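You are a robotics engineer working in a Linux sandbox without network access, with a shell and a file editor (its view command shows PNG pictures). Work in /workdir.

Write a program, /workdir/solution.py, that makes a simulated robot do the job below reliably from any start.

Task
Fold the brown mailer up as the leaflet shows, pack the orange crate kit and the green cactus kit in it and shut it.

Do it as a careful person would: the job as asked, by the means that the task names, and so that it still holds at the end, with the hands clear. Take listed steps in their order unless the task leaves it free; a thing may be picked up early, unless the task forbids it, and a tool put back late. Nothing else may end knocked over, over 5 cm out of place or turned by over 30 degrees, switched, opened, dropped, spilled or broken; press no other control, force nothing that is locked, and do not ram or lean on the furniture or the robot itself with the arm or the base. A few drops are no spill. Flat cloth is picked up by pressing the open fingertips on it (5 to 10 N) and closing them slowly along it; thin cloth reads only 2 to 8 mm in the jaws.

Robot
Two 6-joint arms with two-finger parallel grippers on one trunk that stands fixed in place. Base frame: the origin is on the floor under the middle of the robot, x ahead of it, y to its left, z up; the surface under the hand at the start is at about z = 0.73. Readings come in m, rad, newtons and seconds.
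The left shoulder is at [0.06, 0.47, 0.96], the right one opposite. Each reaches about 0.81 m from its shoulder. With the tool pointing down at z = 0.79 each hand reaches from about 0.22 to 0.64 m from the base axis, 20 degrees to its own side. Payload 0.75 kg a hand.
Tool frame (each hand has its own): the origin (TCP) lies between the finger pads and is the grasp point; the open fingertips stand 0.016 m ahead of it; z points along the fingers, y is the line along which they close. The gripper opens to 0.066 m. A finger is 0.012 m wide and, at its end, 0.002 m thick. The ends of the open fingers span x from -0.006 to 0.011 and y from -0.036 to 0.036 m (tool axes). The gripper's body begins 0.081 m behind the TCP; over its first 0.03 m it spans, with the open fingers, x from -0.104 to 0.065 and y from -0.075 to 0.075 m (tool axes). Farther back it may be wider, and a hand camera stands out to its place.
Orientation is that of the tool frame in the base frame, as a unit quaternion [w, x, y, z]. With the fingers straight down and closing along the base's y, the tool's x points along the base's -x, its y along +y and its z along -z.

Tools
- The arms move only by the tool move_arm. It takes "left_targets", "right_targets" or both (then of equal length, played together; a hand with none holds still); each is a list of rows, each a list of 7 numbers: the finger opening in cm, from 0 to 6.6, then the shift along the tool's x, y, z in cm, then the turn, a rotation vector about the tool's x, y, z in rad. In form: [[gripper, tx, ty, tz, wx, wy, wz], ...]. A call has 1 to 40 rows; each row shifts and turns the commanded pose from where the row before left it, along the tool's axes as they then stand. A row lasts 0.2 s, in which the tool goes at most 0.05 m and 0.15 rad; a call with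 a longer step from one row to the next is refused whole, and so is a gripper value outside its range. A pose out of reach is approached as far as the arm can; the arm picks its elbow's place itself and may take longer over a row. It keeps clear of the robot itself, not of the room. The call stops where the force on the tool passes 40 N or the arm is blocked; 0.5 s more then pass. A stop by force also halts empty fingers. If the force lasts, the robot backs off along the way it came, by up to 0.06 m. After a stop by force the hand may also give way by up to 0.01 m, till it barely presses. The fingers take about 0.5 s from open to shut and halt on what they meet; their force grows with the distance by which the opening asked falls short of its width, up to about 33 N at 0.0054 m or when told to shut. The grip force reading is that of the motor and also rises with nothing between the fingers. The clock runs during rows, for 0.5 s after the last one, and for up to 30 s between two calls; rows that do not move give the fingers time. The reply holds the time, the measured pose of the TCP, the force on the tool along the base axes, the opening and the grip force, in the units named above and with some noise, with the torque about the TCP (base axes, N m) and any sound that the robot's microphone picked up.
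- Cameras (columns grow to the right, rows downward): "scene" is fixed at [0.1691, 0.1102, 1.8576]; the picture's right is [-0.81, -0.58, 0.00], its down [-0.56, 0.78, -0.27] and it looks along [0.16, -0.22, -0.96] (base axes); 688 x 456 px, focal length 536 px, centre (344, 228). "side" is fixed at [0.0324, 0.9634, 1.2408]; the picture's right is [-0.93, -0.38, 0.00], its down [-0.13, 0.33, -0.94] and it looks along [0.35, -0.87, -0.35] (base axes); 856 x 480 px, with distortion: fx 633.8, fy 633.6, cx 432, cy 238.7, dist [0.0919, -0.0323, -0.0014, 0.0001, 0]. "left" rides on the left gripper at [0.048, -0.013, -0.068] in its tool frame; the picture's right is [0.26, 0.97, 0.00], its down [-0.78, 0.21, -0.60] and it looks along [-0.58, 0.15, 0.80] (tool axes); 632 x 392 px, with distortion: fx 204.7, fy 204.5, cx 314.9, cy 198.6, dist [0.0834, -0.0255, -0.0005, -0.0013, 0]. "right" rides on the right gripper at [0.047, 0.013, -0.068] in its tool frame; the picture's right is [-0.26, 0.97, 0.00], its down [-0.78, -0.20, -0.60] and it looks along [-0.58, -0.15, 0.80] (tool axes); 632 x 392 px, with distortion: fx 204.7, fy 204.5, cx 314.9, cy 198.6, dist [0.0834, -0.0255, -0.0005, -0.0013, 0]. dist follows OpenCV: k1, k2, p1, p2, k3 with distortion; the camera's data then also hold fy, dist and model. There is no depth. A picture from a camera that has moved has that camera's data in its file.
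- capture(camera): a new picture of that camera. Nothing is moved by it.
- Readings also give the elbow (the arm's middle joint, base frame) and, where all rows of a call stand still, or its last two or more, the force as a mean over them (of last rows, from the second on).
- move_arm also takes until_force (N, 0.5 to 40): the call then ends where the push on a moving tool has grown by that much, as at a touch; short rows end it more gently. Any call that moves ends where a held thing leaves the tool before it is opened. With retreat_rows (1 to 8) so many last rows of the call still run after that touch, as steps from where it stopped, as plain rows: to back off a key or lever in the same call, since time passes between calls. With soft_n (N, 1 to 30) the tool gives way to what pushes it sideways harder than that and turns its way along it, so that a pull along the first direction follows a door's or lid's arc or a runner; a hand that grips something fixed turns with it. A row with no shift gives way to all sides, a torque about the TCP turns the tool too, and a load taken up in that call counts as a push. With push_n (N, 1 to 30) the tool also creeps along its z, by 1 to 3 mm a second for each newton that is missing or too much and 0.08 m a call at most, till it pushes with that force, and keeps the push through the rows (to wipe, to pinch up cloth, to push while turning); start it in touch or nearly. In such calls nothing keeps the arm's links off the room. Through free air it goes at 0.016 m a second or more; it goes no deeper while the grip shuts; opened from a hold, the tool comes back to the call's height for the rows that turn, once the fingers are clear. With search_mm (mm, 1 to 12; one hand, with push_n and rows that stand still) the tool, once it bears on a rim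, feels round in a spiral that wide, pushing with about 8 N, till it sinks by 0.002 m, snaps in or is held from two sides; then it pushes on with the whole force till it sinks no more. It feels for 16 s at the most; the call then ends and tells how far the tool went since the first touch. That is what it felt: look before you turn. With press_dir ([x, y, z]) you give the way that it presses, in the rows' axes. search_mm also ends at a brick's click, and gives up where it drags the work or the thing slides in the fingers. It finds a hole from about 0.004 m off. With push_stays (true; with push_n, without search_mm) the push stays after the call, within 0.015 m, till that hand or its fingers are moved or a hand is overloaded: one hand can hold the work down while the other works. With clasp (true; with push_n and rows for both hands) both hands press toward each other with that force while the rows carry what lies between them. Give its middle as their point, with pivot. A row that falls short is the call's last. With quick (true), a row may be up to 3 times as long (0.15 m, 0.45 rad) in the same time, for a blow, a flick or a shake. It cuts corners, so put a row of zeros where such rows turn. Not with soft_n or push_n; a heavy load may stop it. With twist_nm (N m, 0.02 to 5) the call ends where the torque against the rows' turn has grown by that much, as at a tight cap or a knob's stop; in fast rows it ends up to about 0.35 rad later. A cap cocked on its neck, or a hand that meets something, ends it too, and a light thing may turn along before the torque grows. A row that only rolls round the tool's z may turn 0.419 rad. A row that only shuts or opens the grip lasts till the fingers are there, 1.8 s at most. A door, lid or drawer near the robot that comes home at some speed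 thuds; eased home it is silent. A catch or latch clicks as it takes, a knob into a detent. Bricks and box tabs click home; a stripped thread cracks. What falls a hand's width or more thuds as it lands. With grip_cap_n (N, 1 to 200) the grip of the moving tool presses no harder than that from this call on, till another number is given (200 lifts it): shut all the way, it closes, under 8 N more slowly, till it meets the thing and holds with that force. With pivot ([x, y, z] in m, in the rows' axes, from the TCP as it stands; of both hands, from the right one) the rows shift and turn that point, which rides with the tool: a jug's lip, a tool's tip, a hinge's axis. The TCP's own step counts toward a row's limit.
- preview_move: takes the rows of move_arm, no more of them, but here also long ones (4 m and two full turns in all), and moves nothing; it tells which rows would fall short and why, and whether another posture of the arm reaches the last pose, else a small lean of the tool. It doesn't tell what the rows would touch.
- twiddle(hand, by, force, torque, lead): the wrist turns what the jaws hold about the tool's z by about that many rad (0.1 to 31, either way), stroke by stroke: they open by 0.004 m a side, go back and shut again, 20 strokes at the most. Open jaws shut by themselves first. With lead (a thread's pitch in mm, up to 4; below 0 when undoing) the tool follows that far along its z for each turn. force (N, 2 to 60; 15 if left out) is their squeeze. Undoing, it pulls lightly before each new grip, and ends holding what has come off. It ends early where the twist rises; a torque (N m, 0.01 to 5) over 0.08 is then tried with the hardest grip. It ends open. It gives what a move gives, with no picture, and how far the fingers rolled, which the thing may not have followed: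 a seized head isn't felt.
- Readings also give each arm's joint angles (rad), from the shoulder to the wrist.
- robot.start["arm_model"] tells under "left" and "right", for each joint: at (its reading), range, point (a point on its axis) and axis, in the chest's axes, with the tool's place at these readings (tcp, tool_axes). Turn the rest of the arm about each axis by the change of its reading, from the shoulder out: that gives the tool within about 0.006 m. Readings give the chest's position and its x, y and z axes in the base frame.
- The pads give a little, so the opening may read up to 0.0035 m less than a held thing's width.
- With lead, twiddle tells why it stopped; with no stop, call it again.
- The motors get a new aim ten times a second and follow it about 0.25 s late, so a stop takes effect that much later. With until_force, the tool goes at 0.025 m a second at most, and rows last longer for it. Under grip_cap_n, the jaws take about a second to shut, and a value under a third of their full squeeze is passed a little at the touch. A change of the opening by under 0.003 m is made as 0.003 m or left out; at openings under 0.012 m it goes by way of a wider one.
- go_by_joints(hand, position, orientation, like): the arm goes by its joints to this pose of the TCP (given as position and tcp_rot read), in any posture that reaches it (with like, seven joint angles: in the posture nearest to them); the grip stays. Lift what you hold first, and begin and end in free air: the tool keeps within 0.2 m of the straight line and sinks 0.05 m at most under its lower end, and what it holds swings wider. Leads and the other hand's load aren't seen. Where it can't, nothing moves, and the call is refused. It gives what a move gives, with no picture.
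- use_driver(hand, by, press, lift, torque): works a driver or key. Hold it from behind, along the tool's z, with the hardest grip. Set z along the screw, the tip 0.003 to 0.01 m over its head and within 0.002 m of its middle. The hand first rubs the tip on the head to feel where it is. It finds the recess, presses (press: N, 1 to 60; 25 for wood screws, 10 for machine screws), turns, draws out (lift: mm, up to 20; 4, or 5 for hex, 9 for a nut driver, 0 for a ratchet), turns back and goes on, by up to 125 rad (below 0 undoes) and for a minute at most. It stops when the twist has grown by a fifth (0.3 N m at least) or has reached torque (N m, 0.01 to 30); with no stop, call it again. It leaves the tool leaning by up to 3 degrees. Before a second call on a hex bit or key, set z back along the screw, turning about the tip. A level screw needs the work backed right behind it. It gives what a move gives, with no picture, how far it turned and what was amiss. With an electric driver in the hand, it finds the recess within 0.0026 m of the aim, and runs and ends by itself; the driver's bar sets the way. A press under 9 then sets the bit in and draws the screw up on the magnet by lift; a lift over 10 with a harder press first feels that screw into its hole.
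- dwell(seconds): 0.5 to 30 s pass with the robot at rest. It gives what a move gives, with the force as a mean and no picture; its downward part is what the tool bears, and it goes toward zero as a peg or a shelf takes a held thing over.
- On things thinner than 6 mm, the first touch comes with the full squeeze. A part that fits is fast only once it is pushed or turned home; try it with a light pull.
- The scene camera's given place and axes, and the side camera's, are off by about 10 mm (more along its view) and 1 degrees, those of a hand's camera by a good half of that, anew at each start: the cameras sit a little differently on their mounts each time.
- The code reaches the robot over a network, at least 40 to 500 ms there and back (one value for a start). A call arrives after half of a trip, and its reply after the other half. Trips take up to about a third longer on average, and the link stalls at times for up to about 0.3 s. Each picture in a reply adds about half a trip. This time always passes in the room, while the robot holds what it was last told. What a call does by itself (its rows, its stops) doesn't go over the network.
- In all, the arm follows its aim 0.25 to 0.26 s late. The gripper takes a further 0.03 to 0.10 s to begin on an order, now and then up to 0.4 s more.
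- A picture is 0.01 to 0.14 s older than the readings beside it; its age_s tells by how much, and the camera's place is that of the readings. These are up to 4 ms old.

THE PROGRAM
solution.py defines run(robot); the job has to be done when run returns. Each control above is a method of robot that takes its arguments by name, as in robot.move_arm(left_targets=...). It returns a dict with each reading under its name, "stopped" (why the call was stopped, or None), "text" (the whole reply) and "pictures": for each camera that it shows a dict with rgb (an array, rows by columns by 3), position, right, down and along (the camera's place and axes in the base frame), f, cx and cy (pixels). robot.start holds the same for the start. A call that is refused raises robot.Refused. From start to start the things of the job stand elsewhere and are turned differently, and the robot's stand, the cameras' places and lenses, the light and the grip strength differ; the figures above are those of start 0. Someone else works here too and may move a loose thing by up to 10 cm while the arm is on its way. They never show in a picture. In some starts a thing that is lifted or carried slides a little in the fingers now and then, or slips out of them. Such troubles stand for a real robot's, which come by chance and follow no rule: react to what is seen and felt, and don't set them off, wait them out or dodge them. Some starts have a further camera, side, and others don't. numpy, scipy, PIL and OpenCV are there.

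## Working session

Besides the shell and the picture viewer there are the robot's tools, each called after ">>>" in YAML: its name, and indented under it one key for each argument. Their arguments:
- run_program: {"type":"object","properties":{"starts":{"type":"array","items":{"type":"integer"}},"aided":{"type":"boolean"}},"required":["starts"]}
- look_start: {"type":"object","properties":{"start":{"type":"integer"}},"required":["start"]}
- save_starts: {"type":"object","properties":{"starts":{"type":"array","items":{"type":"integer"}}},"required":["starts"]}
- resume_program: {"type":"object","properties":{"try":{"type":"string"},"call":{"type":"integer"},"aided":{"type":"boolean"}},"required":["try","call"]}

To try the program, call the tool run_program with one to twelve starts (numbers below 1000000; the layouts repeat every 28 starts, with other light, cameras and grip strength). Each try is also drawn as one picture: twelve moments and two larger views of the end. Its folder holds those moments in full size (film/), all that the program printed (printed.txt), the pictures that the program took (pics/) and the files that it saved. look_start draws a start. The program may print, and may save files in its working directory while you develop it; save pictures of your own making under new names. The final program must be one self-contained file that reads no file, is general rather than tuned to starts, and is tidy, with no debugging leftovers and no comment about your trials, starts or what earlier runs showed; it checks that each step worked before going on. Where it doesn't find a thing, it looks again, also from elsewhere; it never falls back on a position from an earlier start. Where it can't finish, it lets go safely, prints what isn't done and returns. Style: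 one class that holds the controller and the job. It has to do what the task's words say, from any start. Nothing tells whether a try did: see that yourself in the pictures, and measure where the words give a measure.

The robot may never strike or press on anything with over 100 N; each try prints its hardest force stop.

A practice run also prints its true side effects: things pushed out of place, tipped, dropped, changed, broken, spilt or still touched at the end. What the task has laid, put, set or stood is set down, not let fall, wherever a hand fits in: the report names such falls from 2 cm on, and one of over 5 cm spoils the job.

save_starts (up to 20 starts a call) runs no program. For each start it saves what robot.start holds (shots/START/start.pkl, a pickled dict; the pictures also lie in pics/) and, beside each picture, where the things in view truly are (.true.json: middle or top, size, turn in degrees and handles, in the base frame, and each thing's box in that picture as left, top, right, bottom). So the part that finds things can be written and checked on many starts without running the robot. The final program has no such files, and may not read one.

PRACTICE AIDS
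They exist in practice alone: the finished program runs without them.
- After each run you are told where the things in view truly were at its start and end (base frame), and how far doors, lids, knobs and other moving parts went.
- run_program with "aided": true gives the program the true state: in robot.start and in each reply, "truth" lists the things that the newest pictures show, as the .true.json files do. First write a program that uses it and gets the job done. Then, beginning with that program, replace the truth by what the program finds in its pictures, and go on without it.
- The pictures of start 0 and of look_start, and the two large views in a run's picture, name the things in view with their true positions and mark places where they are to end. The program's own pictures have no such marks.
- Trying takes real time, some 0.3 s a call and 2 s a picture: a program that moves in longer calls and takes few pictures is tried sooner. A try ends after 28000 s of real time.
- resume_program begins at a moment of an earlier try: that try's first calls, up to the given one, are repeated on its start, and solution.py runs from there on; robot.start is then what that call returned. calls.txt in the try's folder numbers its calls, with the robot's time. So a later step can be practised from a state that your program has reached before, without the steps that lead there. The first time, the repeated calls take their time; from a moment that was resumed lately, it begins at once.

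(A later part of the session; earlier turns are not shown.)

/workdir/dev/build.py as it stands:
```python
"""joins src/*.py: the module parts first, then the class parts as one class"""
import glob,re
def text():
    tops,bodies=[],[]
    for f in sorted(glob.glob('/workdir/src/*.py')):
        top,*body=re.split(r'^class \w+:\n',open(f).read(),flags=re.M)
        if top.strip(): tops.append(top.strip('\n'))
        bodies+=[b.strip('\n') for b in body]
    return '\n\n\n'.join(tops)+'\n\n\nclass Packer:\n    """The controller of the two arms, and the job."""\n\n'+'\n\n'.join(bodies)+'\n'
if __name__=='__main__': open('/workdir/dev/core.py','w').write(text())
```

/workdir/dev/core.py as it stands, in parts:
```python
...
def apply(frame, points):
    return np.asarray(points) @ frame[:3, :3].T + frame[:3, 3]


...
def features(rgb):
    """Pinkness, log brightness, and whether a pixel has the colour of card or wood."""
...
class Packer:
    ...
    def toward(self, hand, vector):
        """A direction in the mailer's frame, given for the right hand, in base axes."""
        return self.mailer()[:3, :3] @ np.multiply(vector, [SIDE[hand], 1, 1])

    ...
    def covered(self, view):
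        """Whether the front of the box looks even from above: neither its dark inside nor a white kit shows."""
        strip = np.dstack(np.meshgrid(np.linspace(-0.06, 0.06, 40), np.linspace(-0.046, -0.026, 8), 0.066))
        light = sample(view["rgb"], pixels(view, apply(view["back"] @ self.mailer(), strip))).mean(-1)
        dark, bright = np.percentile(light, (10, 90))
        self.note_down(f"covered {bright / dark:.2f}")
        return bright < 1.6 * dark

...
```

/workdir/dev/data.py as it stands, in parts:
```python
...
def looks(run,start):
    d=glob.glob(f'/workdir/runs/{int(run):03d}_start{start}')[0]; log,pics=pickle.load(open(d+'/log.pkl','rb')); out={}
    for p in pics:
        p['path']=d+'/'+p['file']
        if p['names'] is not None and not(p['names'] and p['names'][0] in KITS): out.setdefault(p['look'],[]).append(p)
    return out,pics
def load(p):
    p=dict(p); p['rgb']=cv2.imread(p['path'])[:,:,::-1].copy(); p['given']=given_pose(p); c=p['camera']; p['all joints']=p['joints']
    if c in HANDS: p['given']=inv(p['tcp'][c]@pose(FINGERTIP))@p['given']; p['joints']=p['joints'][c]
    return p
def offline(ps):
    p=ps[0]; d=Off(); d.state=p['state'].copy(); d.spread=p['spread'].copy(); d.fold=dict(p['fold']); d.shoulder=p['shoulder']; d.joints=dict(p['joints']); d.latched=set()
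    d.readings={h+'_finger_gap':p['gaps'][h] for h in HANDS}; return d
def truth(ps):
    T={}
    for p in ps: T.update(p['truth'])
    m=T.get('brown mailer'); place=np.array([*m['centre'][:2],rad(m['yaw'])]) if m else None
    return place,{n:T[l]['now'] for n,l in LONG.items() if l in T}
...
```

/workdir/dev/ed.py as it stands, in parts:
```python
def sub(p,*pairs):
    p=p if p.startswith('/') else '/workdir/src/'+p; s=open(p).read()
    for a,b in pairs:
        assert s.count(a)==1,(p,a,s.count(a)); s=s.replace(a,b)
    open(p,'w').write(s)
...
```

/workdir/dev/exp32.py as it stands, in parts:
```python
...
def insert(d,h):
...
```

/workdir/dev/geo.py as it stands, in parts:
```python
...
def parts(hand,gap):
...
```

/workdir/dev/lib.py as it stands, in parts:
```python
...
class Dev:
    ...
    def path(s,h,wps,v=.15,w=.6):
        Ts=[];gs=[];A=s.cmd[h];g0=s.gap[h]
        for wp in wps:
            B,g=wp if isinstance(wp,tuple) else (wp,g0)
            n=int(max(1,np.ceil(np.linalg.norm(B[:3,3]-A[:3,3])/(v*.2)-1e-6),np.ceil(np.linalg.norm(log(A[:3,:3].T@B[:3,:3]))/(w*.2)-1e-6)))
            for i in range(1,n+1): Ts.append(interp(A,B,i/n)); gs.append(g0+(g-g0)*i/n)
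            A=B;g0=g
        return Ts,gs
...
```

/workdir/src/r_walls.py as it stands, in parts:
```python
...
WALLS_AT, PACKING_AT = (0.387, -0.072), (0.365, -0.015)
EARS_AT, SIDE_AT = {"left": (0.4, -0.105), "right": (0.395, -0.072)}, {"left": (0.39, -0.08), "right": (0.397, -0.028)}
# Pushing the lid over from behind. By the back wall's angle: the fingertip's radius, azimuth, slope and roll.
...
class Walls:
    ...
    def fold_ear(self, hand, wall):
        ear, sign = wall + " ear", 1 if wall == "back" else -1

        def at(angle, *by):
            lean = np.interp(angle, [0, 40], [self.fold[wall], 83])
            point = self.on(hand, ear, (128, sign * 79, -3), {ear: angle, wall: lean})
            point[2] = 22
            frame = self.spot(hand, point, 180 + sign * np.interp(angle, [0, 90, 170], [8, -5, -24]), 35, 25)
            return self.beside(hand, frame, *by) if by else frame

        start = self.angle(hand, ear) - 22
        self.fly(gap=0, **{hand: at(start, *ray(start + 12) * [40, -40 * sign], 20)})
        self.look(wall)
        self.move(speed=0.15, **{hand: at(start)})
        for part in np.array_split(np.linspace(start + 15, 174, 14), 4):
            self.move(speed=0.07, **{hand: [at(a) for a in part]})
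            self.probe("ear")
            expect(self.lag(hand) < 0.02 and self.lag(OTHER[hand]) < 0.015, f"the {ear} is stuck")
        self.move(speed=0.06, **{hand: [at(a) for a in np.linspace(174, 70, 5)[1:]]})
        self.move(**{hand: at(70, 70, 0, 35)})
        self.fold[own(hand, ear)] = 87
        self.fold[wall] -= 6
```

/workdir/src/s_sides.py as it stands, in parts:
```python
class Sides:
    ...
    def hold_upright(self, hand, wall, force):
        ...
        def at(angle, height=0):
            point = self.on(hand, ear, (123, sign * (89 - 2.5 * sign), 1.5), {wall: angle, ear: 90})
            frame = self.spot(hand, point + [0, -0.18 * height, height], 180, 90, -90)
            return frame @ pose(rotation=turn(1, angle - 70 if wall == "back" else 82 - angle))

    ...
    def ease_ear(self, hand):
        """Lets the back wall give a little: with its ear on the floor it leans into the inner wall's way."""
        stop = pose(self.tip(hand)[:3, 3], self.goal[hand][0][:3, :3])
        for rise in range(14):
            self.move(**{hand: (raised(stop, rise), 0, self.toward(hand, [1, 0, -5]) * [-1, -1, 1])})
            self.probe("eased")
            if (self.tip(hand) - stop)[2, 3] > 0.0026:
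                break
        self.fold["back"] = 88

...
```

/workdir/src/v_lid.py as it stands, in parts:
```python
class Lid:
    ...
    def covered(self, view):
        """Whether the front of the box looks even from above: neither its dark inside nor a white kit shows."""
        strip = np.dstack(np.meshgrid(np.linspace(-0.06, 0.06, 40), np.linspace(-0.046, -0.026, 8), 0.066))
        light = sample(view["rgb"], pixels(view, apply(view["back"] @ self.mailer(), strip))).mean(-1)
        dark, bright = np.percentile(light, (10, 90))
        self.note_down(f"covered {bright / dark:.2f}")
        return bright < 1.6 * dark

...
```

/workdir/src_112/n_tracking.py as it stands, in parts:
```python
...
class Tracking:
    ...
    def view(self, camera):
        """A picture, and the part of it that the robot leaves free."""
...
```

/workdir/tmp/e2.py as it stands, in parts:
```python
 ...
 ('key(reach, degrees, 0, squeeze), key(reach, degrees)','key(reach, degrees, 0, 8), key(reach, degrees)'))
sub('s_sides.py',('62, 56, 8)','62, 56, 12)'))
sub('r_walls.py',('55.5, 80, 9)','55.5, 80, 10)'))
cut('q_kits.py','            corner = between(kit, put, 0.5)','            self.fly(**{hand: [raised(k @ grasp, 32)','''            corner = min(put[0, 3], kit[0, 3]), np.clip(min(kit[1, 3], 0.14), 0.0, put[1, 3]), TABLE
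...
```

View /workdir/tmp/a.png

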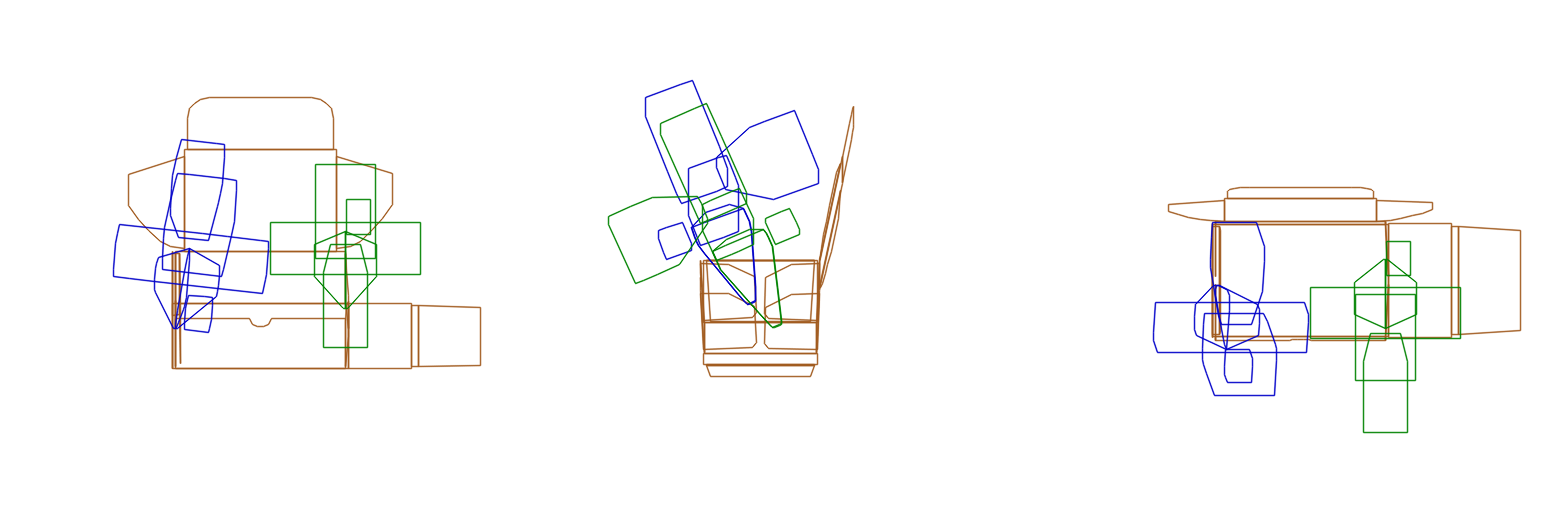

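```bash
cd /workdir; python3 - <<'E'
import sys; sys.path.insert(0,'dev')
from ed import *
sub('s_sides.py',("point + [0, -0.18 * height, height], 180, 90, -90)","point + [0, -0.18 * height, height], 180, 87, -90)"))
sub('r_walls.py',('{"left": (0.4, -0.105), "right": (0.395, -0.072)}, {"left": (0.39, -0.08)','{"left": (0.395, -0.112), "right": (0.395, -0.072)}, {"left": (0.385, -0.085)'),
 ("* [40, -40 * sign], 20)","* [32, -32 * sign], 30)"))
E
W=220 dev/DR 21 3 12 'CACTI|KIT'; grep -n "CACTI" dev/*.py | head; python3 - <<'E'
import json,glob
for n in (14,25,0,1,4,11,12,26):
    T={t['name']:t for f in glob.glob(f'/workdir/shots/{n}/pics/*.true.json') for t in json.load(open(f))['things']}
    print(n,[(k[:14],[round(v*1000) for v in t.get('centre',t.get('top'))]) for k,t in T.items() if 'kit' not in k and 'mailer' not in k][:7])
E
```

```text
== 21: 3 lay the blank square 7s
== 21: 4 calibrate the arms 16s
== 21: 5 lift the lid 44s
== 21: 6 lift the front wall 27s
== 21: 7 fold the back wall 23s
== 21: 8 fold the front wall 22s
== 21: 9 fold the right ears 53s
== 21: 10 fold the left ears 42s
133 fold_side:1957>raise_side:1744 l 3 l.rail/CACTI=7 l.rail/KIT=8
134 fold_side:1957>raise_side:1745 l 17 l.rail/CACTI=8 l.rail/KIT=8
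== 21: 11 fold the left side wall 136s
== 21: 12 fold the right side wall 107s
dev/geo.py:31:OBST=[('CACTI',(.419,.154,.73),(.62,.7,.778)),('KIT',(.3,.262,.73),(.39,.5,.748))]; KITS_PARKED=[]
dev/geo.py:35:    if d>-3: res['card','CACTI']=-d
dev/geo.py:43:            if d<10 and (nm=='CACTI' or KITS_PARKED): res[k,nm]=d
14 [('plant shelf bo', [547, 524, 734])]
25 [('pink-potted ca', [430, 165, 753]), ('red-potted cac', [430, 225, 745]), ('blue-potted ca', [490, 165, 745])]
0 [('plant shelf bo', [547, 574, 734]), ('bare slate bas', [487, 400, 738])]
1 [('pink-potted ca', [430, 215, 753])]
4 [('pink-potted ca', [430, 215, 753])]
11 [('pink-potted ca', [480, 215, 753])]
12 [('plant shelf bo', [586, 574, 734])]
26 [('pink-potted ca', [430, 215, 753])]
```

```bash
cd /workdir; python3 - <<'E'
import sys; sys.path.insert(0,'dev')
from ed import *
sub('s_sides.py',("self.toward(hand, [1, 0, -5]) * [-1, -1, 1]","self.toward(hand, [-1, 0, -5])"))
E
cat src/p_blank.py; (W=220 dev/DR 25 0 18 'CACTI|KIT' > tmp/d25.txt &  W=220 dev/DR 14 0 4 'CACTI|KIT' > tmp/d14.txt; wait); grep -v '^== .*[0-9]s$' tmp/d25.txt tmp/d14.txt
```

```text
VIEWS = [((120, 0, 170), 180, 90, 45), ((150, 40, 60), 180, 90, 0), ((130, 90, 70), 180, 85, -55),
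         ((110, 30, 75), 205, 58, 50), ((140, 30, 60), 180, 85, 130), ((120, 30, 85), 95, 62, 40)]


# Where the hands wait so that the table shows from above.
ASIDE = [(400, -30, 200), (520, -90, 220), (190, -30, 260)]


def centred(yaw):
    """The flat blank, turned to this yaw, between the robot and the leaflet; while askew, farther from the mat."""
    outline = np.vstack([corners(name) for name in PANELS]) @ rot([0, 0, yaw]).T
    middle = [0.421, WORK[1, 3] - 0.035 * min(abs(wrap(yaw - rad(-90))) / rad(25), 1), TABLE]
    return pose(middle - (outline.min(0) + outline.max(0)) * [0.5, 0.5, 0], rot([0, 0, yaw]))


class Blank:
    def step_aside(self, *hands, place=ASIDE[0]):
        self.fly(gap=OPEN, rest=1, **{h: self.spot(h, place, 180, 85, 0, WORK) for h in hands})

    def find_mailer(self):
        """Searches the whole table for the flat blank."""
        for place in ASIDE:
            self.step_aside(*HANDS, place=place)
            for camera in ("scene", *HANDS):
                picture = self.capture(camera)
                self.state[PART["mailer"]] = self.find_blank(picture, True)
                self.doubt(0.03, 5)
                if self.measure_flat(picture) > ALIKE:
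                    return True
        return False

    def viewpoints(self, hand):
        """The poses for calibrating a hand, as far over toward the blank as it gets with ease."""
        way = np.clip(apply(self.mailer(), mm(0, 55, 0)) - apply(WORK, mm(0, 55, 0)), mm(-20, -220, 0), mm(40, 40, 0))
        frames = [[shifted(self.spot(hand, *view, WORK), share * way) for view in VIEWS] for share in np.linspace(1, 0, 9)]
        return next((some for some in frames if all(self.at_ease(hand, frame) for frame in some)), frames[-1])

    def calibrate(self):
        """Learns how the arms and cameras differ from their readings, from views of the flat blank."""
        pictures = [self.capture("scene")]
        for left, right in zip(*map(self.viewpoints, HANDS)):
            self.fly(gap=OPEN, rest=2, left=left, right=right)
            pictures += [self.capture(h) for h in HANDS]
        for hand in HANDS:
            self.measure_fingers([p for p in pictures if p["camera"] == hand])
        matched = []
        pictures.sort(key=lambda p: ("scene", "right", "left").index(p["camera"]))
        for again in (False, True):
            for picture in [p for p in pictures if "used" not in p]:
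                guess = self.find_blank(picture, False) if again or picture["camera"] not in matched else None
                likeness = self.measure_flat(picture, guess)
                self.note_down(f"{picture['camera'][0]}{likeness:.2f}")
                if likeness > ALIKE:
                    picture["used"] = True
                    matched.append(picture["camera"])
        self.probe("calibrated")
        return min(map(matched.count, HANDS)) >= 3

    def in_place(self):
        distance, angle = apart(self.mailer(), WORK)
        return distance < 0.015 and angle < rad(4)

    def place_blank(self):
        """Slides the flat blank to the middle with one hand, then turns it square under both."""
        for _ in range(12):
            if self.in_place():
                return True
            yaw, hub = self.state[PART["mailer"]][2], apply(self.mailer(), mm(0, 55, 3))
            if apart(self.mailer(), centred(yaw))[0] > 0.04:
                hand = min(HANDS, key=lambda h: norm(hub - self.shoulder[h][:3, 3]))
                plans = [({hand: hub}, 0, share) for share in (1, 0.7, 0.4)]
            else:
                swing = np.clip(wrap(rad(-90) - yaw), -rad(50), rad(50))
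                plans = [({h: hub + np.r_[mm(-30, 20) - SIDE[h] * 0.072 * ray(90 - np.degrees(share * swing) / 2), 0]
                           for h in HANDS}, swing, share) for share in (1, 0.7, 0.4)]
            expect(any(self.press_blank(*plan) for plan in plans), "the blank is out of reach")
        return self.in_place()

    def press_blank(self, points, swing, share):
        """Presses on the flat blank at these points and takes it a share of the way to the middle, turning it.

        Returns whether the hands reach that far.
        """
        def tracks():
            return {h: [self.reaching(h, apply(place @ inv(start), point), 90, 90 if len(points) == 1 else 80)
                        for place in [self.mailer()] + places] for h, point in points.items()}

        def in_reach():
            return all(frame is not None for track in tracks().values() for frame in track)

        start, yaw, down = self.mailer(), self.state[PART["mailer"]][2], np.array([0, 0, -10.0])
        places = [between(start, centred(yaw + part * swing), part) for part in share * np.arange(1, 5) / 4]
        if not in_reach():
            return False
        self.fly(gap=0, **{h: [raised(tracks()[h][0], height) for height in (90, 45)] if h in points
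                           else self.spot(h, (260, 20, 150), 180, 75, 60, WORK) for h in HANDS})
        self.look()
        if in_reach() and self.try_move(speed=0.06, **{h: [t[0], (t[0], 0, down)] for h, t in tracks().items()}):
            paths = {}
            for hand, track in tracks().items():
                track = [shifted(frame, [0, 0, (self.tip(hand) - track[0])[2, 3]]) for frame in track]
                pulls = [down + 5 * (b - a)[:3, 3] / (norm((b - a)[:3, 3]) + 0.0005) for a, b in zip(track, track[1:])]
                paths[hand] = [(frame, 0, pull) for frame, pull in zip(track, pulls[:1] + pulls)]
            if self.try_move(**self.in_step(paths)):
                self.state[PART["mailer"]] = *places[-1][:2, 3], yaw + share * swing
        self.lift(*points, by=70)
        self.doubt(0.015, 9)
        self.look()
        return True

    @staticmethod
    def in_step(paths):
        """Cuts equally long lists of key frames into rows so that the hands pass their keys together."""
        rows = {h: [path[0]] for h, path in paths.items()}
        for i in range(1, len(next(iter(paths.values())))):
            count = int(max(apart(path[i - 1][0], path[i][0])[0] for path in paths.values()) / 0.016) + 1
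            for hand, path in paths.items():
                rows[hand] += [(between(path[i - 1][0], path[i][0], (n + 1) / count), *path[i][1:]) for n in range(count)]
        return rows
tmp/d25.txt:85 fold_back:1623 r 7 right Q2LIM 1.14
tmp/d25.txt:138 fold_ears:1693>fold_ear:1712 l 2 l.cam/CACTI=10
tmp/d25.txt:168 fold_side:1957>raise_side:1744 l 3 l.rail/KIT=8
tmp/d25.txt:169 fold_side:1957>raise_side:1745 l 17 l.rail/KIT=8
tmp/d14.txt:16 take:21>take:1414 l 4 l.cam/CACTI=0
tmp/d14.txt:17 take:21>take:1416 l 2 l.cam/CACTI=8
tmp/d14.txt:19 park:1468>set_down:1428 l 3 l.cam/CACTI=0
tmp/d14.txt:20 park:1469>lift:1130 l 4 l.f+/CACTI=0 l.cam/CACTI=0
```

```bash
cd /workdir; cat dev/run.py; cat dev/latch.py; cat dev/trk.py | head -60
```

```text
"""development harness: logging, checkpoints, and stand-ins for sight that use the truth"""
import pickle,os,glob,time,traceback
from core import *
import core
cv2.setNumThreads(1)
np.set_printoptions(precision=1,suppress=True,linewidth=170)
LONG={'front':'front wall','back':'back wall','lid':'lid','tuck':'tuck flap'}
for h in HANDS: LONG.update({f'{h} outer':f'{h} outer wall',f'{h} top':f'{h} wall top',f'{h} inner':f'{h} inner wall',f'{h} wing':f'{h} lid wing',f'{h} front ear':f'{h} front ear',f'{h} back ear':f'{h} back ear'})
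SHORT={n:(''.join(w[0] for w in n.split()) if ' ' in n else {'front':'F','back':'B','lid':'L','tuck':'T'}[n]) for n in LONG}
KITNAME={'orange':'orange crate kit','green':'green cactus kit'}
class Spy:
    def __init__(s,robot,dev): s._r=robot; s._d=dev; s.start=robot.start; s.Refused=robot.Refused
    def __getattr__(s,n):
        f=getattr(s._r,n)
        def g(**k):
            r=f(**k); s._d.spy(n,k,r); return r
        return g
class Logged(Packer):
    SKIP=('robot','out','log','pics','readings','truth','seen','fresh','t0')
    def __init__(s,robot):
        s.out=open('log.txt','w'); s.truth={}; s.seen={}; s.fresh={}; s.log=[]; s.pics=[]; s.ncall=0; s.nlook=0; s.step=0; s.names=None; s.t0=time.time()
        s.spy('start',{},robot.start); Packer.__init__(s,Spy(robot,s))
    def p(s,*a): print(*a,file=s.out,flush=True)
    def spy(s,n,k,r):
        if n!='start': s.ncall+=1
        if 'truth' in r:
            s.seen={t['name'].replace('brown mailer ',''):t for t in r['truth']}; s.truth.update(s.seen); s.fresh.update(s.seen)
        if r.get('stopped'): s.p('   STOPPED',s.where(),r['stopped'][:90])
        for l in r.get('text','').split('\n'):
            if n!='start' and any(w in l for w in('sound','heard','short','click','thud')): s.p('   TEXT',s.where(),l[:330])
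        if n=='capture':
            c=k['camera']; p=r['pictures'][c]; name=f'p{len(s.pics):03d}_{c}.png'; cv2.imwrite(name,p['rgb'][:,:,::-1])
            s.pics.append({a:b for a,b in p.items() if a!='rgb'}|dict(file=name,camera=c,look=s.nlook,step=s.step,names=s.names,where=s.where(),truth=dict(s.seen),joints={h:s.joints[h].copy() for h in HANDS},state=s.state.copy(),spread=s.spread.copy(),fold=dict(s.fold),latched=set(s.latched),flat=set(s.flat),last_seen=dict(s.last_seen),unsure=s.unsure,gauge=getattr(s,'gauge',np.zeros(3)),tcp={h:s.read_tcp(h) for h in HANDS},gaps={h:s.readings[h+'_finger_gap'] for h in HANDS},shoulder=s.shoulder,ncall=s.ncall))
        else: s.log.append({a:b for a,b in r.items() if a not in('pictures','arm_model')}|dict(call=n,args=k,ncall=s.ncall,where=s.where(),aim=dict(getattr(s,'aim',{})),goal=dict(getattr(s,'goal',{})),state=getattr(s,'state',np.zeros(1)).copy()))
    def where(s):
        st=[f for f in traceback.extract_stack() if f.filename.endswith('core.py') and f.name not in('move','play','attempt','capture','fly','look','view','<listcomp>')]
        return '>'.join(f'{f.name}' for f in st[-2:])+(f':{st[-1].lineno}' if st else '')
    def save(s): pickle.dump((s.log,s.pics),open('log.pkl','wb'))
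    def angles(s,T): return ' '.join(f"{SHORT[n]}={T[l]['now']:.0f}" for n,l in LONG.items() if l in T and abs(T[l]['now'])>2.5)
    def q(s,tag='',T=None):
        m=s.truth.get('brown mailer')
        s.p(f"{s.ncall} {s.readings['clock']:.0f}s",tag,'|',*(['%.0f,%.0f,%.0f'%(m['centre'][0]*1000,m['centre'][1]*1000,m['yaw'])+(f" tilt{m['tilt']}" if m['tilt'] else ''),s.angles(T or s.seen)] if m else ['%.0f,%.0f,%.0f'%tuple(s.state[-3:]*[1e3,1e3,57.3]),' '.join(f'{SHORT[n]}={s.fold[n]:.0f}' for n in LONG if abs(s.fold[n])>2.5)]))
    def err(s,h):
        T=s.tip(h);G=s.goal[h][0]; e=s.mailer()[:3,:3].T@(T-G)[:3,3]*1000; return f"{h[0]}e{e[0]:.0f},{e[1]:.0f},{e[2]:.0f} g{s.readings[h+'_finger_gap']*1000:.1f}"
    def tab(s):
        o=''
        for h in HANDS:
            a=[s.truth.get(LONG[f'{h} {n}'],{}).get('now',0) for n in('outer','top','inner')]
            if sum(a)>235 and h not in s.latched:
                p=np.array([88,1.5])+63*ray(a[0])+7*ray(a[0]+a[1])+64.5*ray(sum(a)); o+=f' [o{a[0]:.1f} t{a[1]:.1f} tab {p[0]:.1f},{p[1]:.1f}]'
        return o+(' CLICK' if 'click' in s.heard else '')
    def probe(s,tag): s.mark(); s.q(f"  {tag} {s.err('left')} {s.err('right')}"+s.tab())
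    def mark(s):
        pickle.dump({k:v for k,v in s.__dict__.items() if k not in s.SKIP}|{'truth':s.truth},open(f'ck_{s.step:02d}_{s.readings["clock"]:.1f}.pkl','wb'))
    def resume(s):
        c=s.readings['clock']
        if c>0:
            n=os.getcwd().split('start')[-1].split('_')[0]
            f=min(sorted(glob.glob(f'/workdir/runs/*_start{n}/ck_*_*.pkl'))[::-1],key=lambda f:abs(float(f[:-4].split('_')[-1])-c))
            t=s.truth; s.__dict__.update(pickle.load(open(f,'rb'))); s.truth.update(t); s.note(s.readings); s.p('resumed',f,c)
    def main(s,until=99,skip=()):
        try:
            s.resume()
            for i,(what,*step) in enumerate(s.steps()):
                if i<s.step or i in skip: continue
                if i>until: break
                s.step=i; s.note(s.robot.dwell(seconds=.5)); s.mark(); s.p(f'== {i} {what} (call {s.ncall}, {s.readings["clock"]:.0f}s, real {time.time()-s.t0:.0f}s cpu {time.process_time():.0f}s)')
                s.attempt(what,*step); s.save()
            s.step=i; s.note(s.robot.dwell(seconds=.5)); s.mark(); s.p(f'== END (call {s.ncall}, {s.readings["clock"]:.0f}s, real {time.time()-s.t0:.0f}s cpu {time.process_time():.0f}s)')
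        except RuntimeError as e: s.p('GAVE UP',e)
        except Exception: s.p(traceback.format_exc()[-900:])
        finally: s.save()
    def true_place(s):
        m=s.truth['brown mailer']; return np.array([*m['centre'][:2],rad(m['yaw'])])
    def true_kit(s,name):
        t=s.truth[KITNAME[name]]; return pose([*t['centre'][:2],t['foot_top_z'][0]],turn(2,t['yaw']-90))
class Aided(Logged):
    """real sight; the truth is only logged"""
    gauge=np.zeros(3)
    def note_down(s,t): s.out.write('   '+t if len(t)<7 else '   '+t+'\n')
    def regauge(s): s.gauge=s.state[-3:]-s.true_place()
    def calibrate(s):
        ok=Packer.calibrate(s)
        if s.truth: s.regauge(); s.p('   gauge',s.gauge*[1000,1000,57.3])
        return ok
    def look(s,*names):
        s.nlook+=1; s.names=names; s.fresh={}; before=s.state[-3:].copy()
        try: return Packer.look(s,*names)
        finally:
            s.names=None; e=s.state[-3:]-(s.true_place()+s.gauge if s.truth else before); e=np.r_[e[:2]*1000,np.degrees(wrap(e[2]))]
            bad=' '.join(f'{SHORT[n]}~{s.fold[n]:.0f}' for n,l in LONG.items() if (abs(s.fold[n]-s.fresh[l]['now'])>(2.5 if n in('front','back') else 7) if l in s.fresh else n in names))
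            s.q(f'look{s.nlook} {s.where()} q{s.likeness:.2f}'+(f' E{e[0]:.0f},{e[1]:.0f},{e[2]:.0f}' if max(abs(e)*[1,1,2])>2.5 else '')+' '+bad,s.fresh)
    def kitlog(s,f,name,*a):
        s.nlook+=1; s.names=(name,); K=f(s,name,*a); s.names=None; t=s.truth.get(KITNAME[name])
        s.p('   '+f.__name__,name,(K[:2,3]*1000).round(),*(['err',(K[:2,3]-t['centre'][:2]-s.gauge[:2])*1000,'tilt',t['tilt']] if t else [])); return K
    def find_kit(s,*a): return s.kitlog(Packer.find_kit,*a)
    def locate_kit(s,*a): return s.kitlog(Packer.locate_kit,*a)
import sys,re
for s in sys.argv[2:]:
    o=''
    for l in open(f'/workdir/runs/{sys.argv[1]}_start{s}/log.txt'):
        m=re.search(r's   (twist|back|closed|up|in|clamped|rocked|opened|tamp|mishap)',l); A=dict(re.findall(r' (\w+)=(-?\d+)',l)); t=re.search(r'\[o([\d.]+) t([\d.]+) tab ([\d.]+)',l)
        if l.startswith('== 11') or l.startswith('== 12'): o+='\n'+s+l[2:5]+': '; h='r' if '11' in l[:6] else 'l'
        if l.startswith('== 13'): break
        if not m or not o: continue
        k=m[1]
        if k=='twist': o+=f"tw{A.get(h+'t')} "
        if k=='up': o+=f"up(F{A.get('F','')} B{A.get('B','')} o{A.get(h+'o')} t{A.get(h+'t')}) "
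        if k=='in' and t: o+=f"in{float(t[2]):.0f} "
        if k=='rocked' and t: o+=f"r{float(t[2]):.0f}"+('!' if 'CLICK' in l else '')
        if k=='opened' and t: o+=f"/{float(t[2]):.0f}{'c' if float(t[3])>79 else ''} "
        if k in('tamp','mishap'): o+=k+('!' if 'CLICK' in l else '')+' '+('\n      ' if k=='mishap' else '')
    print(o,end='')
"""trk.py run:start[:look,look] ... : the tracker on recorded looks; prints errors above thresholds"""
import sys; sys.path.insert(0,'/workdir/dev')
from data import *
GAUGE={133:(-.4,-6.1),123:(1.5,-1.3)}
def setup(ps,run,start):
    d=offline(ps); by={p['camera']:p for p in ps}
    def cap(c):
        p=load(by[c]); p['seen']=features(p['rgb']); return p
    d.capture=cap; d.unsure=ps[0].get('unsure',(.015,rad(6)) if 'press_blank' in ps[0]['where'] else UNSURE)
    d.latched=ps[0].get('latched',{h for h in HANDS if d.fold[h+' inner']>90 and d.fold[h+' top']>70})
    d.flat,d.last_seen=ps[0].get('flat'),ps[0].get('last_seen'); d.said=''
    def nd(t): d.said=t
    d.note_down=nd
    return d
def one(a):
    run,start,k,ps=a; d=setup(ps,run,start); R=np.random.default_rng(k); J=float(os.environ.get('JIT',0))
    for n in ps[0]['names'] if J else ():
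        if n!='floor' and not d.latched or n in('lid','tuck') or 'wing' in n or(n.split()[0] not in d.latched and ' ' in n): d.fold[n]=max(d.fold[n]+J*R.choice([-1,1])*(.3 if 'top' in n else 1),RANGE[n.split()[-1]][0])
    if J: d.state[-3:]+=R.uniform(-1,1,3)*[.007,.007,.06]
    if os.environ.get('FAR'): d.state[-3:]+=R.uniform(-1,1,3)*[.08,.08,.5]
    f0=dict(d.fold); s0=d.state[-3:].copy(); t=time.process_time()
    place,T=truth(ps); views=[with_edges(d.view(c)) for c in('scene','left','right')]; d.track(views,ps[0]['names'])
    if place is None: return f'{run}:{k} no truth',None,{}
    g=np.r_[ps[0].get('gauge',np.array(GAUGE.get(start,(0,0)))/1000)[:2],0]
    e=d.state[-3:]-g-place; e0=s0-g-place; e=np.r_[e[:2]*1000,np.degrees(wrap(e[2]))]; e0=np.r_[e0[:2]*1000,np.degrees(wrap(e0[2]))]
    A={n:d.fold[n]-v for n,v in T.items()}
    bad=' '.join(f"{SHORT[n]}{'*' if n in ps[0]['names'] else ''}:{f0[n]:.0f}>{d.fold[n]:.0f}({T[n]:.0f})" for n in T if abs(A[n])>(2.5 if n in('front','back') else 6))
    if len(sys.argv)==2 and sys.argv[1].count(':')==2:
        ims=[]
        for v in views:
            sc=v['camera']=='scene'; raw,im=overlay(d,v,2.2 if sc else 1,(632,392),both=False)
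            if not sc:
                c=pixels(v,apply(v['back']@d.mailer(),np.array((0,.02,.04)))); raw,im=overlay(d,v,1,(632,392),both=False,at=(316,196))
            ims.append(im)
        cv2.imwrite(f'/workdir/tmp/trk{k}.png',np.hstack(ims))
    return f"{run}:{k} {ps[0]['where'].split('>')[-1].split(':')[0][:11]} {e0.round(0).astype(int)}>{e} q{d.likeness:.2f} {bad} {d.said[6:].replace('unchanged ','')}",e,A
if __name__=='__main__':
    import multiprocessing as mp
    jobs=[]
    for a in sys.argv[1:]:
        run,start,*ks=a.split(':'); L,_=looks(run,start)
        if ks and '-' in ks[0]: lo,hi=map(int,ks[0].split('-')); ks=[k for k in L if lo<=k<=hi]
        else: ks=list(map(int,ks[0].split(','))) if ks else list(L)
        seen=dict.fromkeys(PANELS,0.)
        for k in sorted(L):
            p=L[k][0]; p.setdefault('last_seen',dict(seen)); p.setdefault('flat',{own(h,n) for h in HANDS for n in SIDE_FLAP if not any(p['fold'][own(h,m)] for m in SIDE_FLAP)}); seen.update(truth(L[k])[1])
        jobs+=[(run,int(start),k,L[k]) for k in ks if L[k][0]['names'] or not os.environ.get('NAMED')]
    t=time.time(); R=mp.Pool(2).map(one,jobs,1); lim=float(os.environ.get('LIM',0))
    for l,e,A in R:
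        if e is None or max(abs(e)*[1,1,2])>=lim or '(' in l: print(l)
    E=np.array([e for _,e,_ in R if e is not None]); print('n',len(E),'median',np.median(E,0),'mad',np.median(abs(E-np.median(E,0)),0),f'{(time.time()-t)*2/len(R):.1f}s each')
    if len(sys.argv)==2 and sys.argv[1].count(':')==2 and len(jobs)<5: cv2.imwrite('/workdir/tmp/a.png',cv2.resize(np.vstack([cv2.imread(f'/workdir/tmp/trk{j[2]}.png') for j in jobs]),None,fx=.84,fy=.84,interpolation=cv2.INTER_AREA))
```

```bash
cd /workdir; dev/DRY 14 0 2 | head -30; cat > tmp/hh.py <<'E'
import sys; sys.argv=['x','14','0','2']
sys.path.insert(0,'/workdir/dev')
import io,contextlib
with contextlib.redirect_stdout(io.StringIO()):
    exec(open('/workdir/dev/dry.py').read())
for n in range(9,len(d.snaps)+1):
    items,M,fold=d.snaps[n-1]
    for h,T,g in items[:1]:
        print(n,h,T[:3,3]*1000,T[:3,2]*100,T[:3,0]*100, 'cam',apply(T,parts(h,g)['cam']).mean(0)*1000)
E
python3 tmp/hh.py; ls shots/14/pics
```

```text
== 14: 0 find the mailer 4s
== 14: 1 calibrate the arms 15s
   pulled left orange [599.  53.] slope 59 end 22 askew 8
16 take:21>take:1414 l 4 l.cam/CACTI=0
17 take:21>take:1416 l 2 l.cam/CACTI=8
19 park:1468>set_down:1428 l 3 l.cam/CACTI=0
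20 park:1469>lift:1130 l 4 l.f+/CACTI=0 l.cam/CACTI=0
== 14: 2 move the kits aside 29s
9 left [345.5  43.8 783.2] [ 21.3  -7.3 -97.4] [ 92.1 -31.7  22.5] cam [373.5  48.  883.4]
10 left [345.5  43.8 737. ] [ 21.3  -7.3 -97.4] [ 92.1 -31.7  22.5] cam [373.5  48.  837.2]
11 left [345.5  43.8 767. ] [ 21.3  -7.3 -97.4] [ 92.1 -31.7  22.5] cam [373.5  48.  867.2]
12 left [343.2 288.2 770. ] [ 15.9  15.9 -97.4] [68.9 68.9 22.5] cam [351.7 315.1 870.2]
13 left [343.2 288.2 737. ] [ 15.9  15.9 -97.4] [68.9 68.9 22.5] cam [351.7 315.1 837.2]
14 left [343.2 288.2 827. ] [ 15.9  15.9 -97.4] [68.9 68.9 22.5] cam [351.7 315.1 927.2]
15 left [595.1  74.9 790. ] [ 20.7 -48.6 -84.9] [ -7.8  85.7 -51. ] cam [559.8 157.6 842.3]
16 left [595.1  74.9 737. ] [ 20.7 -48.6 -84.9] [ -7.8  85.7 -51. ] cam [559.8 157.6 789.3]
17 left [595.1  74.9 767. ] [ 20.7 -48.6 -84.9] [ -7.8  85.7 -51. ] cam [559.8 157.6 819.3]
18 left [360.7 425.7 770. ] [-36.4 -36.4 -85.7] [ 60.6  60.6 -51.5] cam [413.5 496.9 824.7]
19 left [360.7 425.7 737. ] [-36.4 -36.4 -85.7] [ 60.6  60.6 -51.5] cam [413.5 496.9 791.7]
20 left [360.7 425.7 827. ] [-36.4 -36.4 -85.7] [ 60.6  60.6 -51.5] cam [413.5 496.9 881.7]
000_left.json
000_left.png
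000_left.true.json
000_right.json
000_right.png
000_right.true.json
000_scene.json
000_scene.png
000_scene.true.json
000_side.json
000_side.png
000_side.true.json
```

```bash
cd /workdir; cat > tmp/cov.py <<'E'
import sys; sys.path.insert(0,'/workdir/dev')
from data import *
for run,start in (('112',201),('112',205),('112',197),('112',207),('112',210),('112',221)):
    L,_=looks(run,start)
    for k in sorted(L):
        ps=L[k]
        if 'shut_lid' in ps[0]['where'] and 'hold_rim' not in ps[0]['where']:
            d=offline(ps); by={p['camera']:p for p in ps}
            def cap(c):
                p=load(by[c]); p['seen']=features(p['rgb']); return p
            d.capture=cap; d.note_down=lambda t:print(start,k,ps[0]['where'],t,{n:round(v) for n,v in truth(ps)[1].items() if n in('lid','tuck')})
            d.covered(d.view('scene'))
E
python3 tmp/cov.py; cat src/n_tracking.py
```

```text
201 92 shut_lid:2015 covered 7.26 {}
205 89 shut_lid:2015 covered 1.05 {}
197 93 shut_lid:2015 covered 1.07 {}
207 94 shut_lid:2015 covered 1.10 {}
207 96 shut_lid:2015 covered 2.73 {}
207 98 shut_lid:2015 covered 1.51 {}
210 88 shut_lid:2015 covered 1.05 {}
221 100 shut_lid:2015 covered 1.04 {}
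# The gripper as blocks in the fingertips' frame (mm): two corners of each. A finger's y counts from its pad.
FINGER = [((-6, -1, 1), (6, 3, 0)), ((-29, -1, -72), (29, 32, -100))]
BLOCKS = [((-26, -77, -95), (24, 77, -135)), ((-116, -24, -98), (-20, 24, -168)), ((-50, -45, -130), (45, 45, -245))]
CAMERA_BLOCK = ((25, -30, -66), (66, 30, -104))


class Tracking:
    def robot_parts(self, hand):
        """Clouds of points whose hulls cover an arm: its fingers first."""
        tip, q = self.tip(hand), self.joints[hand]
        finger = np.vstack([block(part, self.readings[hand + "_finger_gap"]) for part in FINGER])
        parts = [apply(tip, part) for part in (finger, finger * [1, -1, 1], *map(block, BLOCKS + [CAMERA_BLOCK]))]
        elbow = apply(self.shoulder[hand], rot([0, 0, q[0]]) @ rot([0, q[1] + UPPER_ARM_BEND, 0]) @ [0, 0, UPPER_ARM])
        ball = 0.04 * np.array([(np.cos(a) * ray(b)).tolist() + [np.sin(a)] for a in (-1, 0, 1) for b in range(0, 360, 45)])
        return parts + [np.vstack([ball + end for end in (elbow, apply(tip, [0, 0, -HAND - FINGERTIP[2]]))])]

    def view(self, camera):
        """A picture, and the part of it that the robot leaves free."""
        view = self.capture(camera)
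        back = inv(self.camera_pose(view))
        free = np.zeros(view["rgb"].shape[:2], np.uint8)
        free[4:-4, 4:-4] = 1
        for hand in HANDS:
            for part in self.robot_parts(hand)[:2 if hand == camera else None]:
                points = apply(back, part)
                at = np.clip(pixels(view, points[points[:, 2] > 0.005]), -5000, 5000).astype(np.int32)
                if len(at) > 2:
                    cv2.fillConvexPoly(free, cv2.convexHull(at), 0)
        return dict(view, back=back, free=cv2.erode(free, np.ones((7, 7) if camera in HANDS else (3, 3))))

    def look(self, *names):
        """Sees where the mailer stands and how its creases are; the named ones may be far from what is expected."""
        self.touched.update(names)
        views = [with_edges(self.view(camera)) for camera in ("scene", *HANDS)]
        expect(self.track(views, names), "the mailer is not to be seen")
        return views

    def track(self, views, names):
        """Fits the mailer to the views: near where it should be or, failing that, farther and farther off.

        It is also tried whether the named creases have stayed as they were last seen.
        """
        def fit(start, fold, slack):
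            expected = np.r_[place, rad([fold[name] for name in NAMES[1:]])]
            shape = fit_shape(views, start, expected, slack)
            if norm((shape - start)[:3] * [1, 1, 0.15]) > 0.005:
                shape = fit_shape(views, shape, expected, slack)
            return likeness_of(views, shape), shape

        fixed = {own(hand, part) for hand in self.latched for part in (*LATCHED, "front", "back")} | self.flat
        slack = np.array([0.7 if name in fixed | {"floor"} else 15 if name in names else 3 for name in NAMES])
        sure = np.maximum.reduce([slack, slack[PARENTS], slack[PARENTS[PARENTS]]]) < 4
        place = self.state[PART["mailer"]]
        hoped = np.r_[place, rad([self.fold[name] for name in NAMES[1:]])]
        best = (0.07, None)
        for shift, swing in (3 * np.array(self.unsure), (0.12, rad(45)), (0.14, np.pi)):
            start = search_place(views[:1] if shift > 0.06 else views, hoped, 0.2 + 0.8 * sure, shift, swing)
            fits = [best, fit(start, self.fold, slack)]
            if names:
                likeness, shape = fit(start, self.last_seen, np.minimum(slack, 3))
                bent = any(abs(self.fold[name] - self.last_seen[name]) > 8 for name in NAMES)
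                self.note_down(f"hoped {fits[1][0]:.3f} unchanged {likeness:.3f} {bent}")
                fits.append((likeness + (-0.015 if bent else 0.008), shape))
            best = max(fits, key=lambda one: one[0])
            if best[0] > 0.13:
                break
        self.likeness, shape = best
        if shape is not None:
            self.state[PART["mailer"]], self.unsure = shape[:3], UNSURE
            self.fold.update(zip(NAMES[1:], np.clip(np.degrees(shape[3:]), *LIMITS.T)))
            self.fold.update(dict.fromkeys(self.flat, 0.0))
            self.last_seen = dict(self.fold)
        return shape is not None
```

```bash
cd /workdir; sed -i 's/return bright < 1.6 \* dark/return bright < 1.4 * dark/' src/v_lid.py; sed -i "s/h='r' if '11' in l\[:6\] else 'l'/h='l' if 'left' in l[:30] else 'r'/; s/(twist|back|closed/(twist|eased|back|closed/; s/^        if k=='twist'/        if k=='eased': o+=f\"e{A.get('B','')} \"\n        if k=='twist'/" dev/latch.py; python3 dev/build.py; python3 -c "
import sys; sys.path.insert(0,'dev'); import run"; rm -rf src_113; cp -r src src_113
```

```text
(no output)
```

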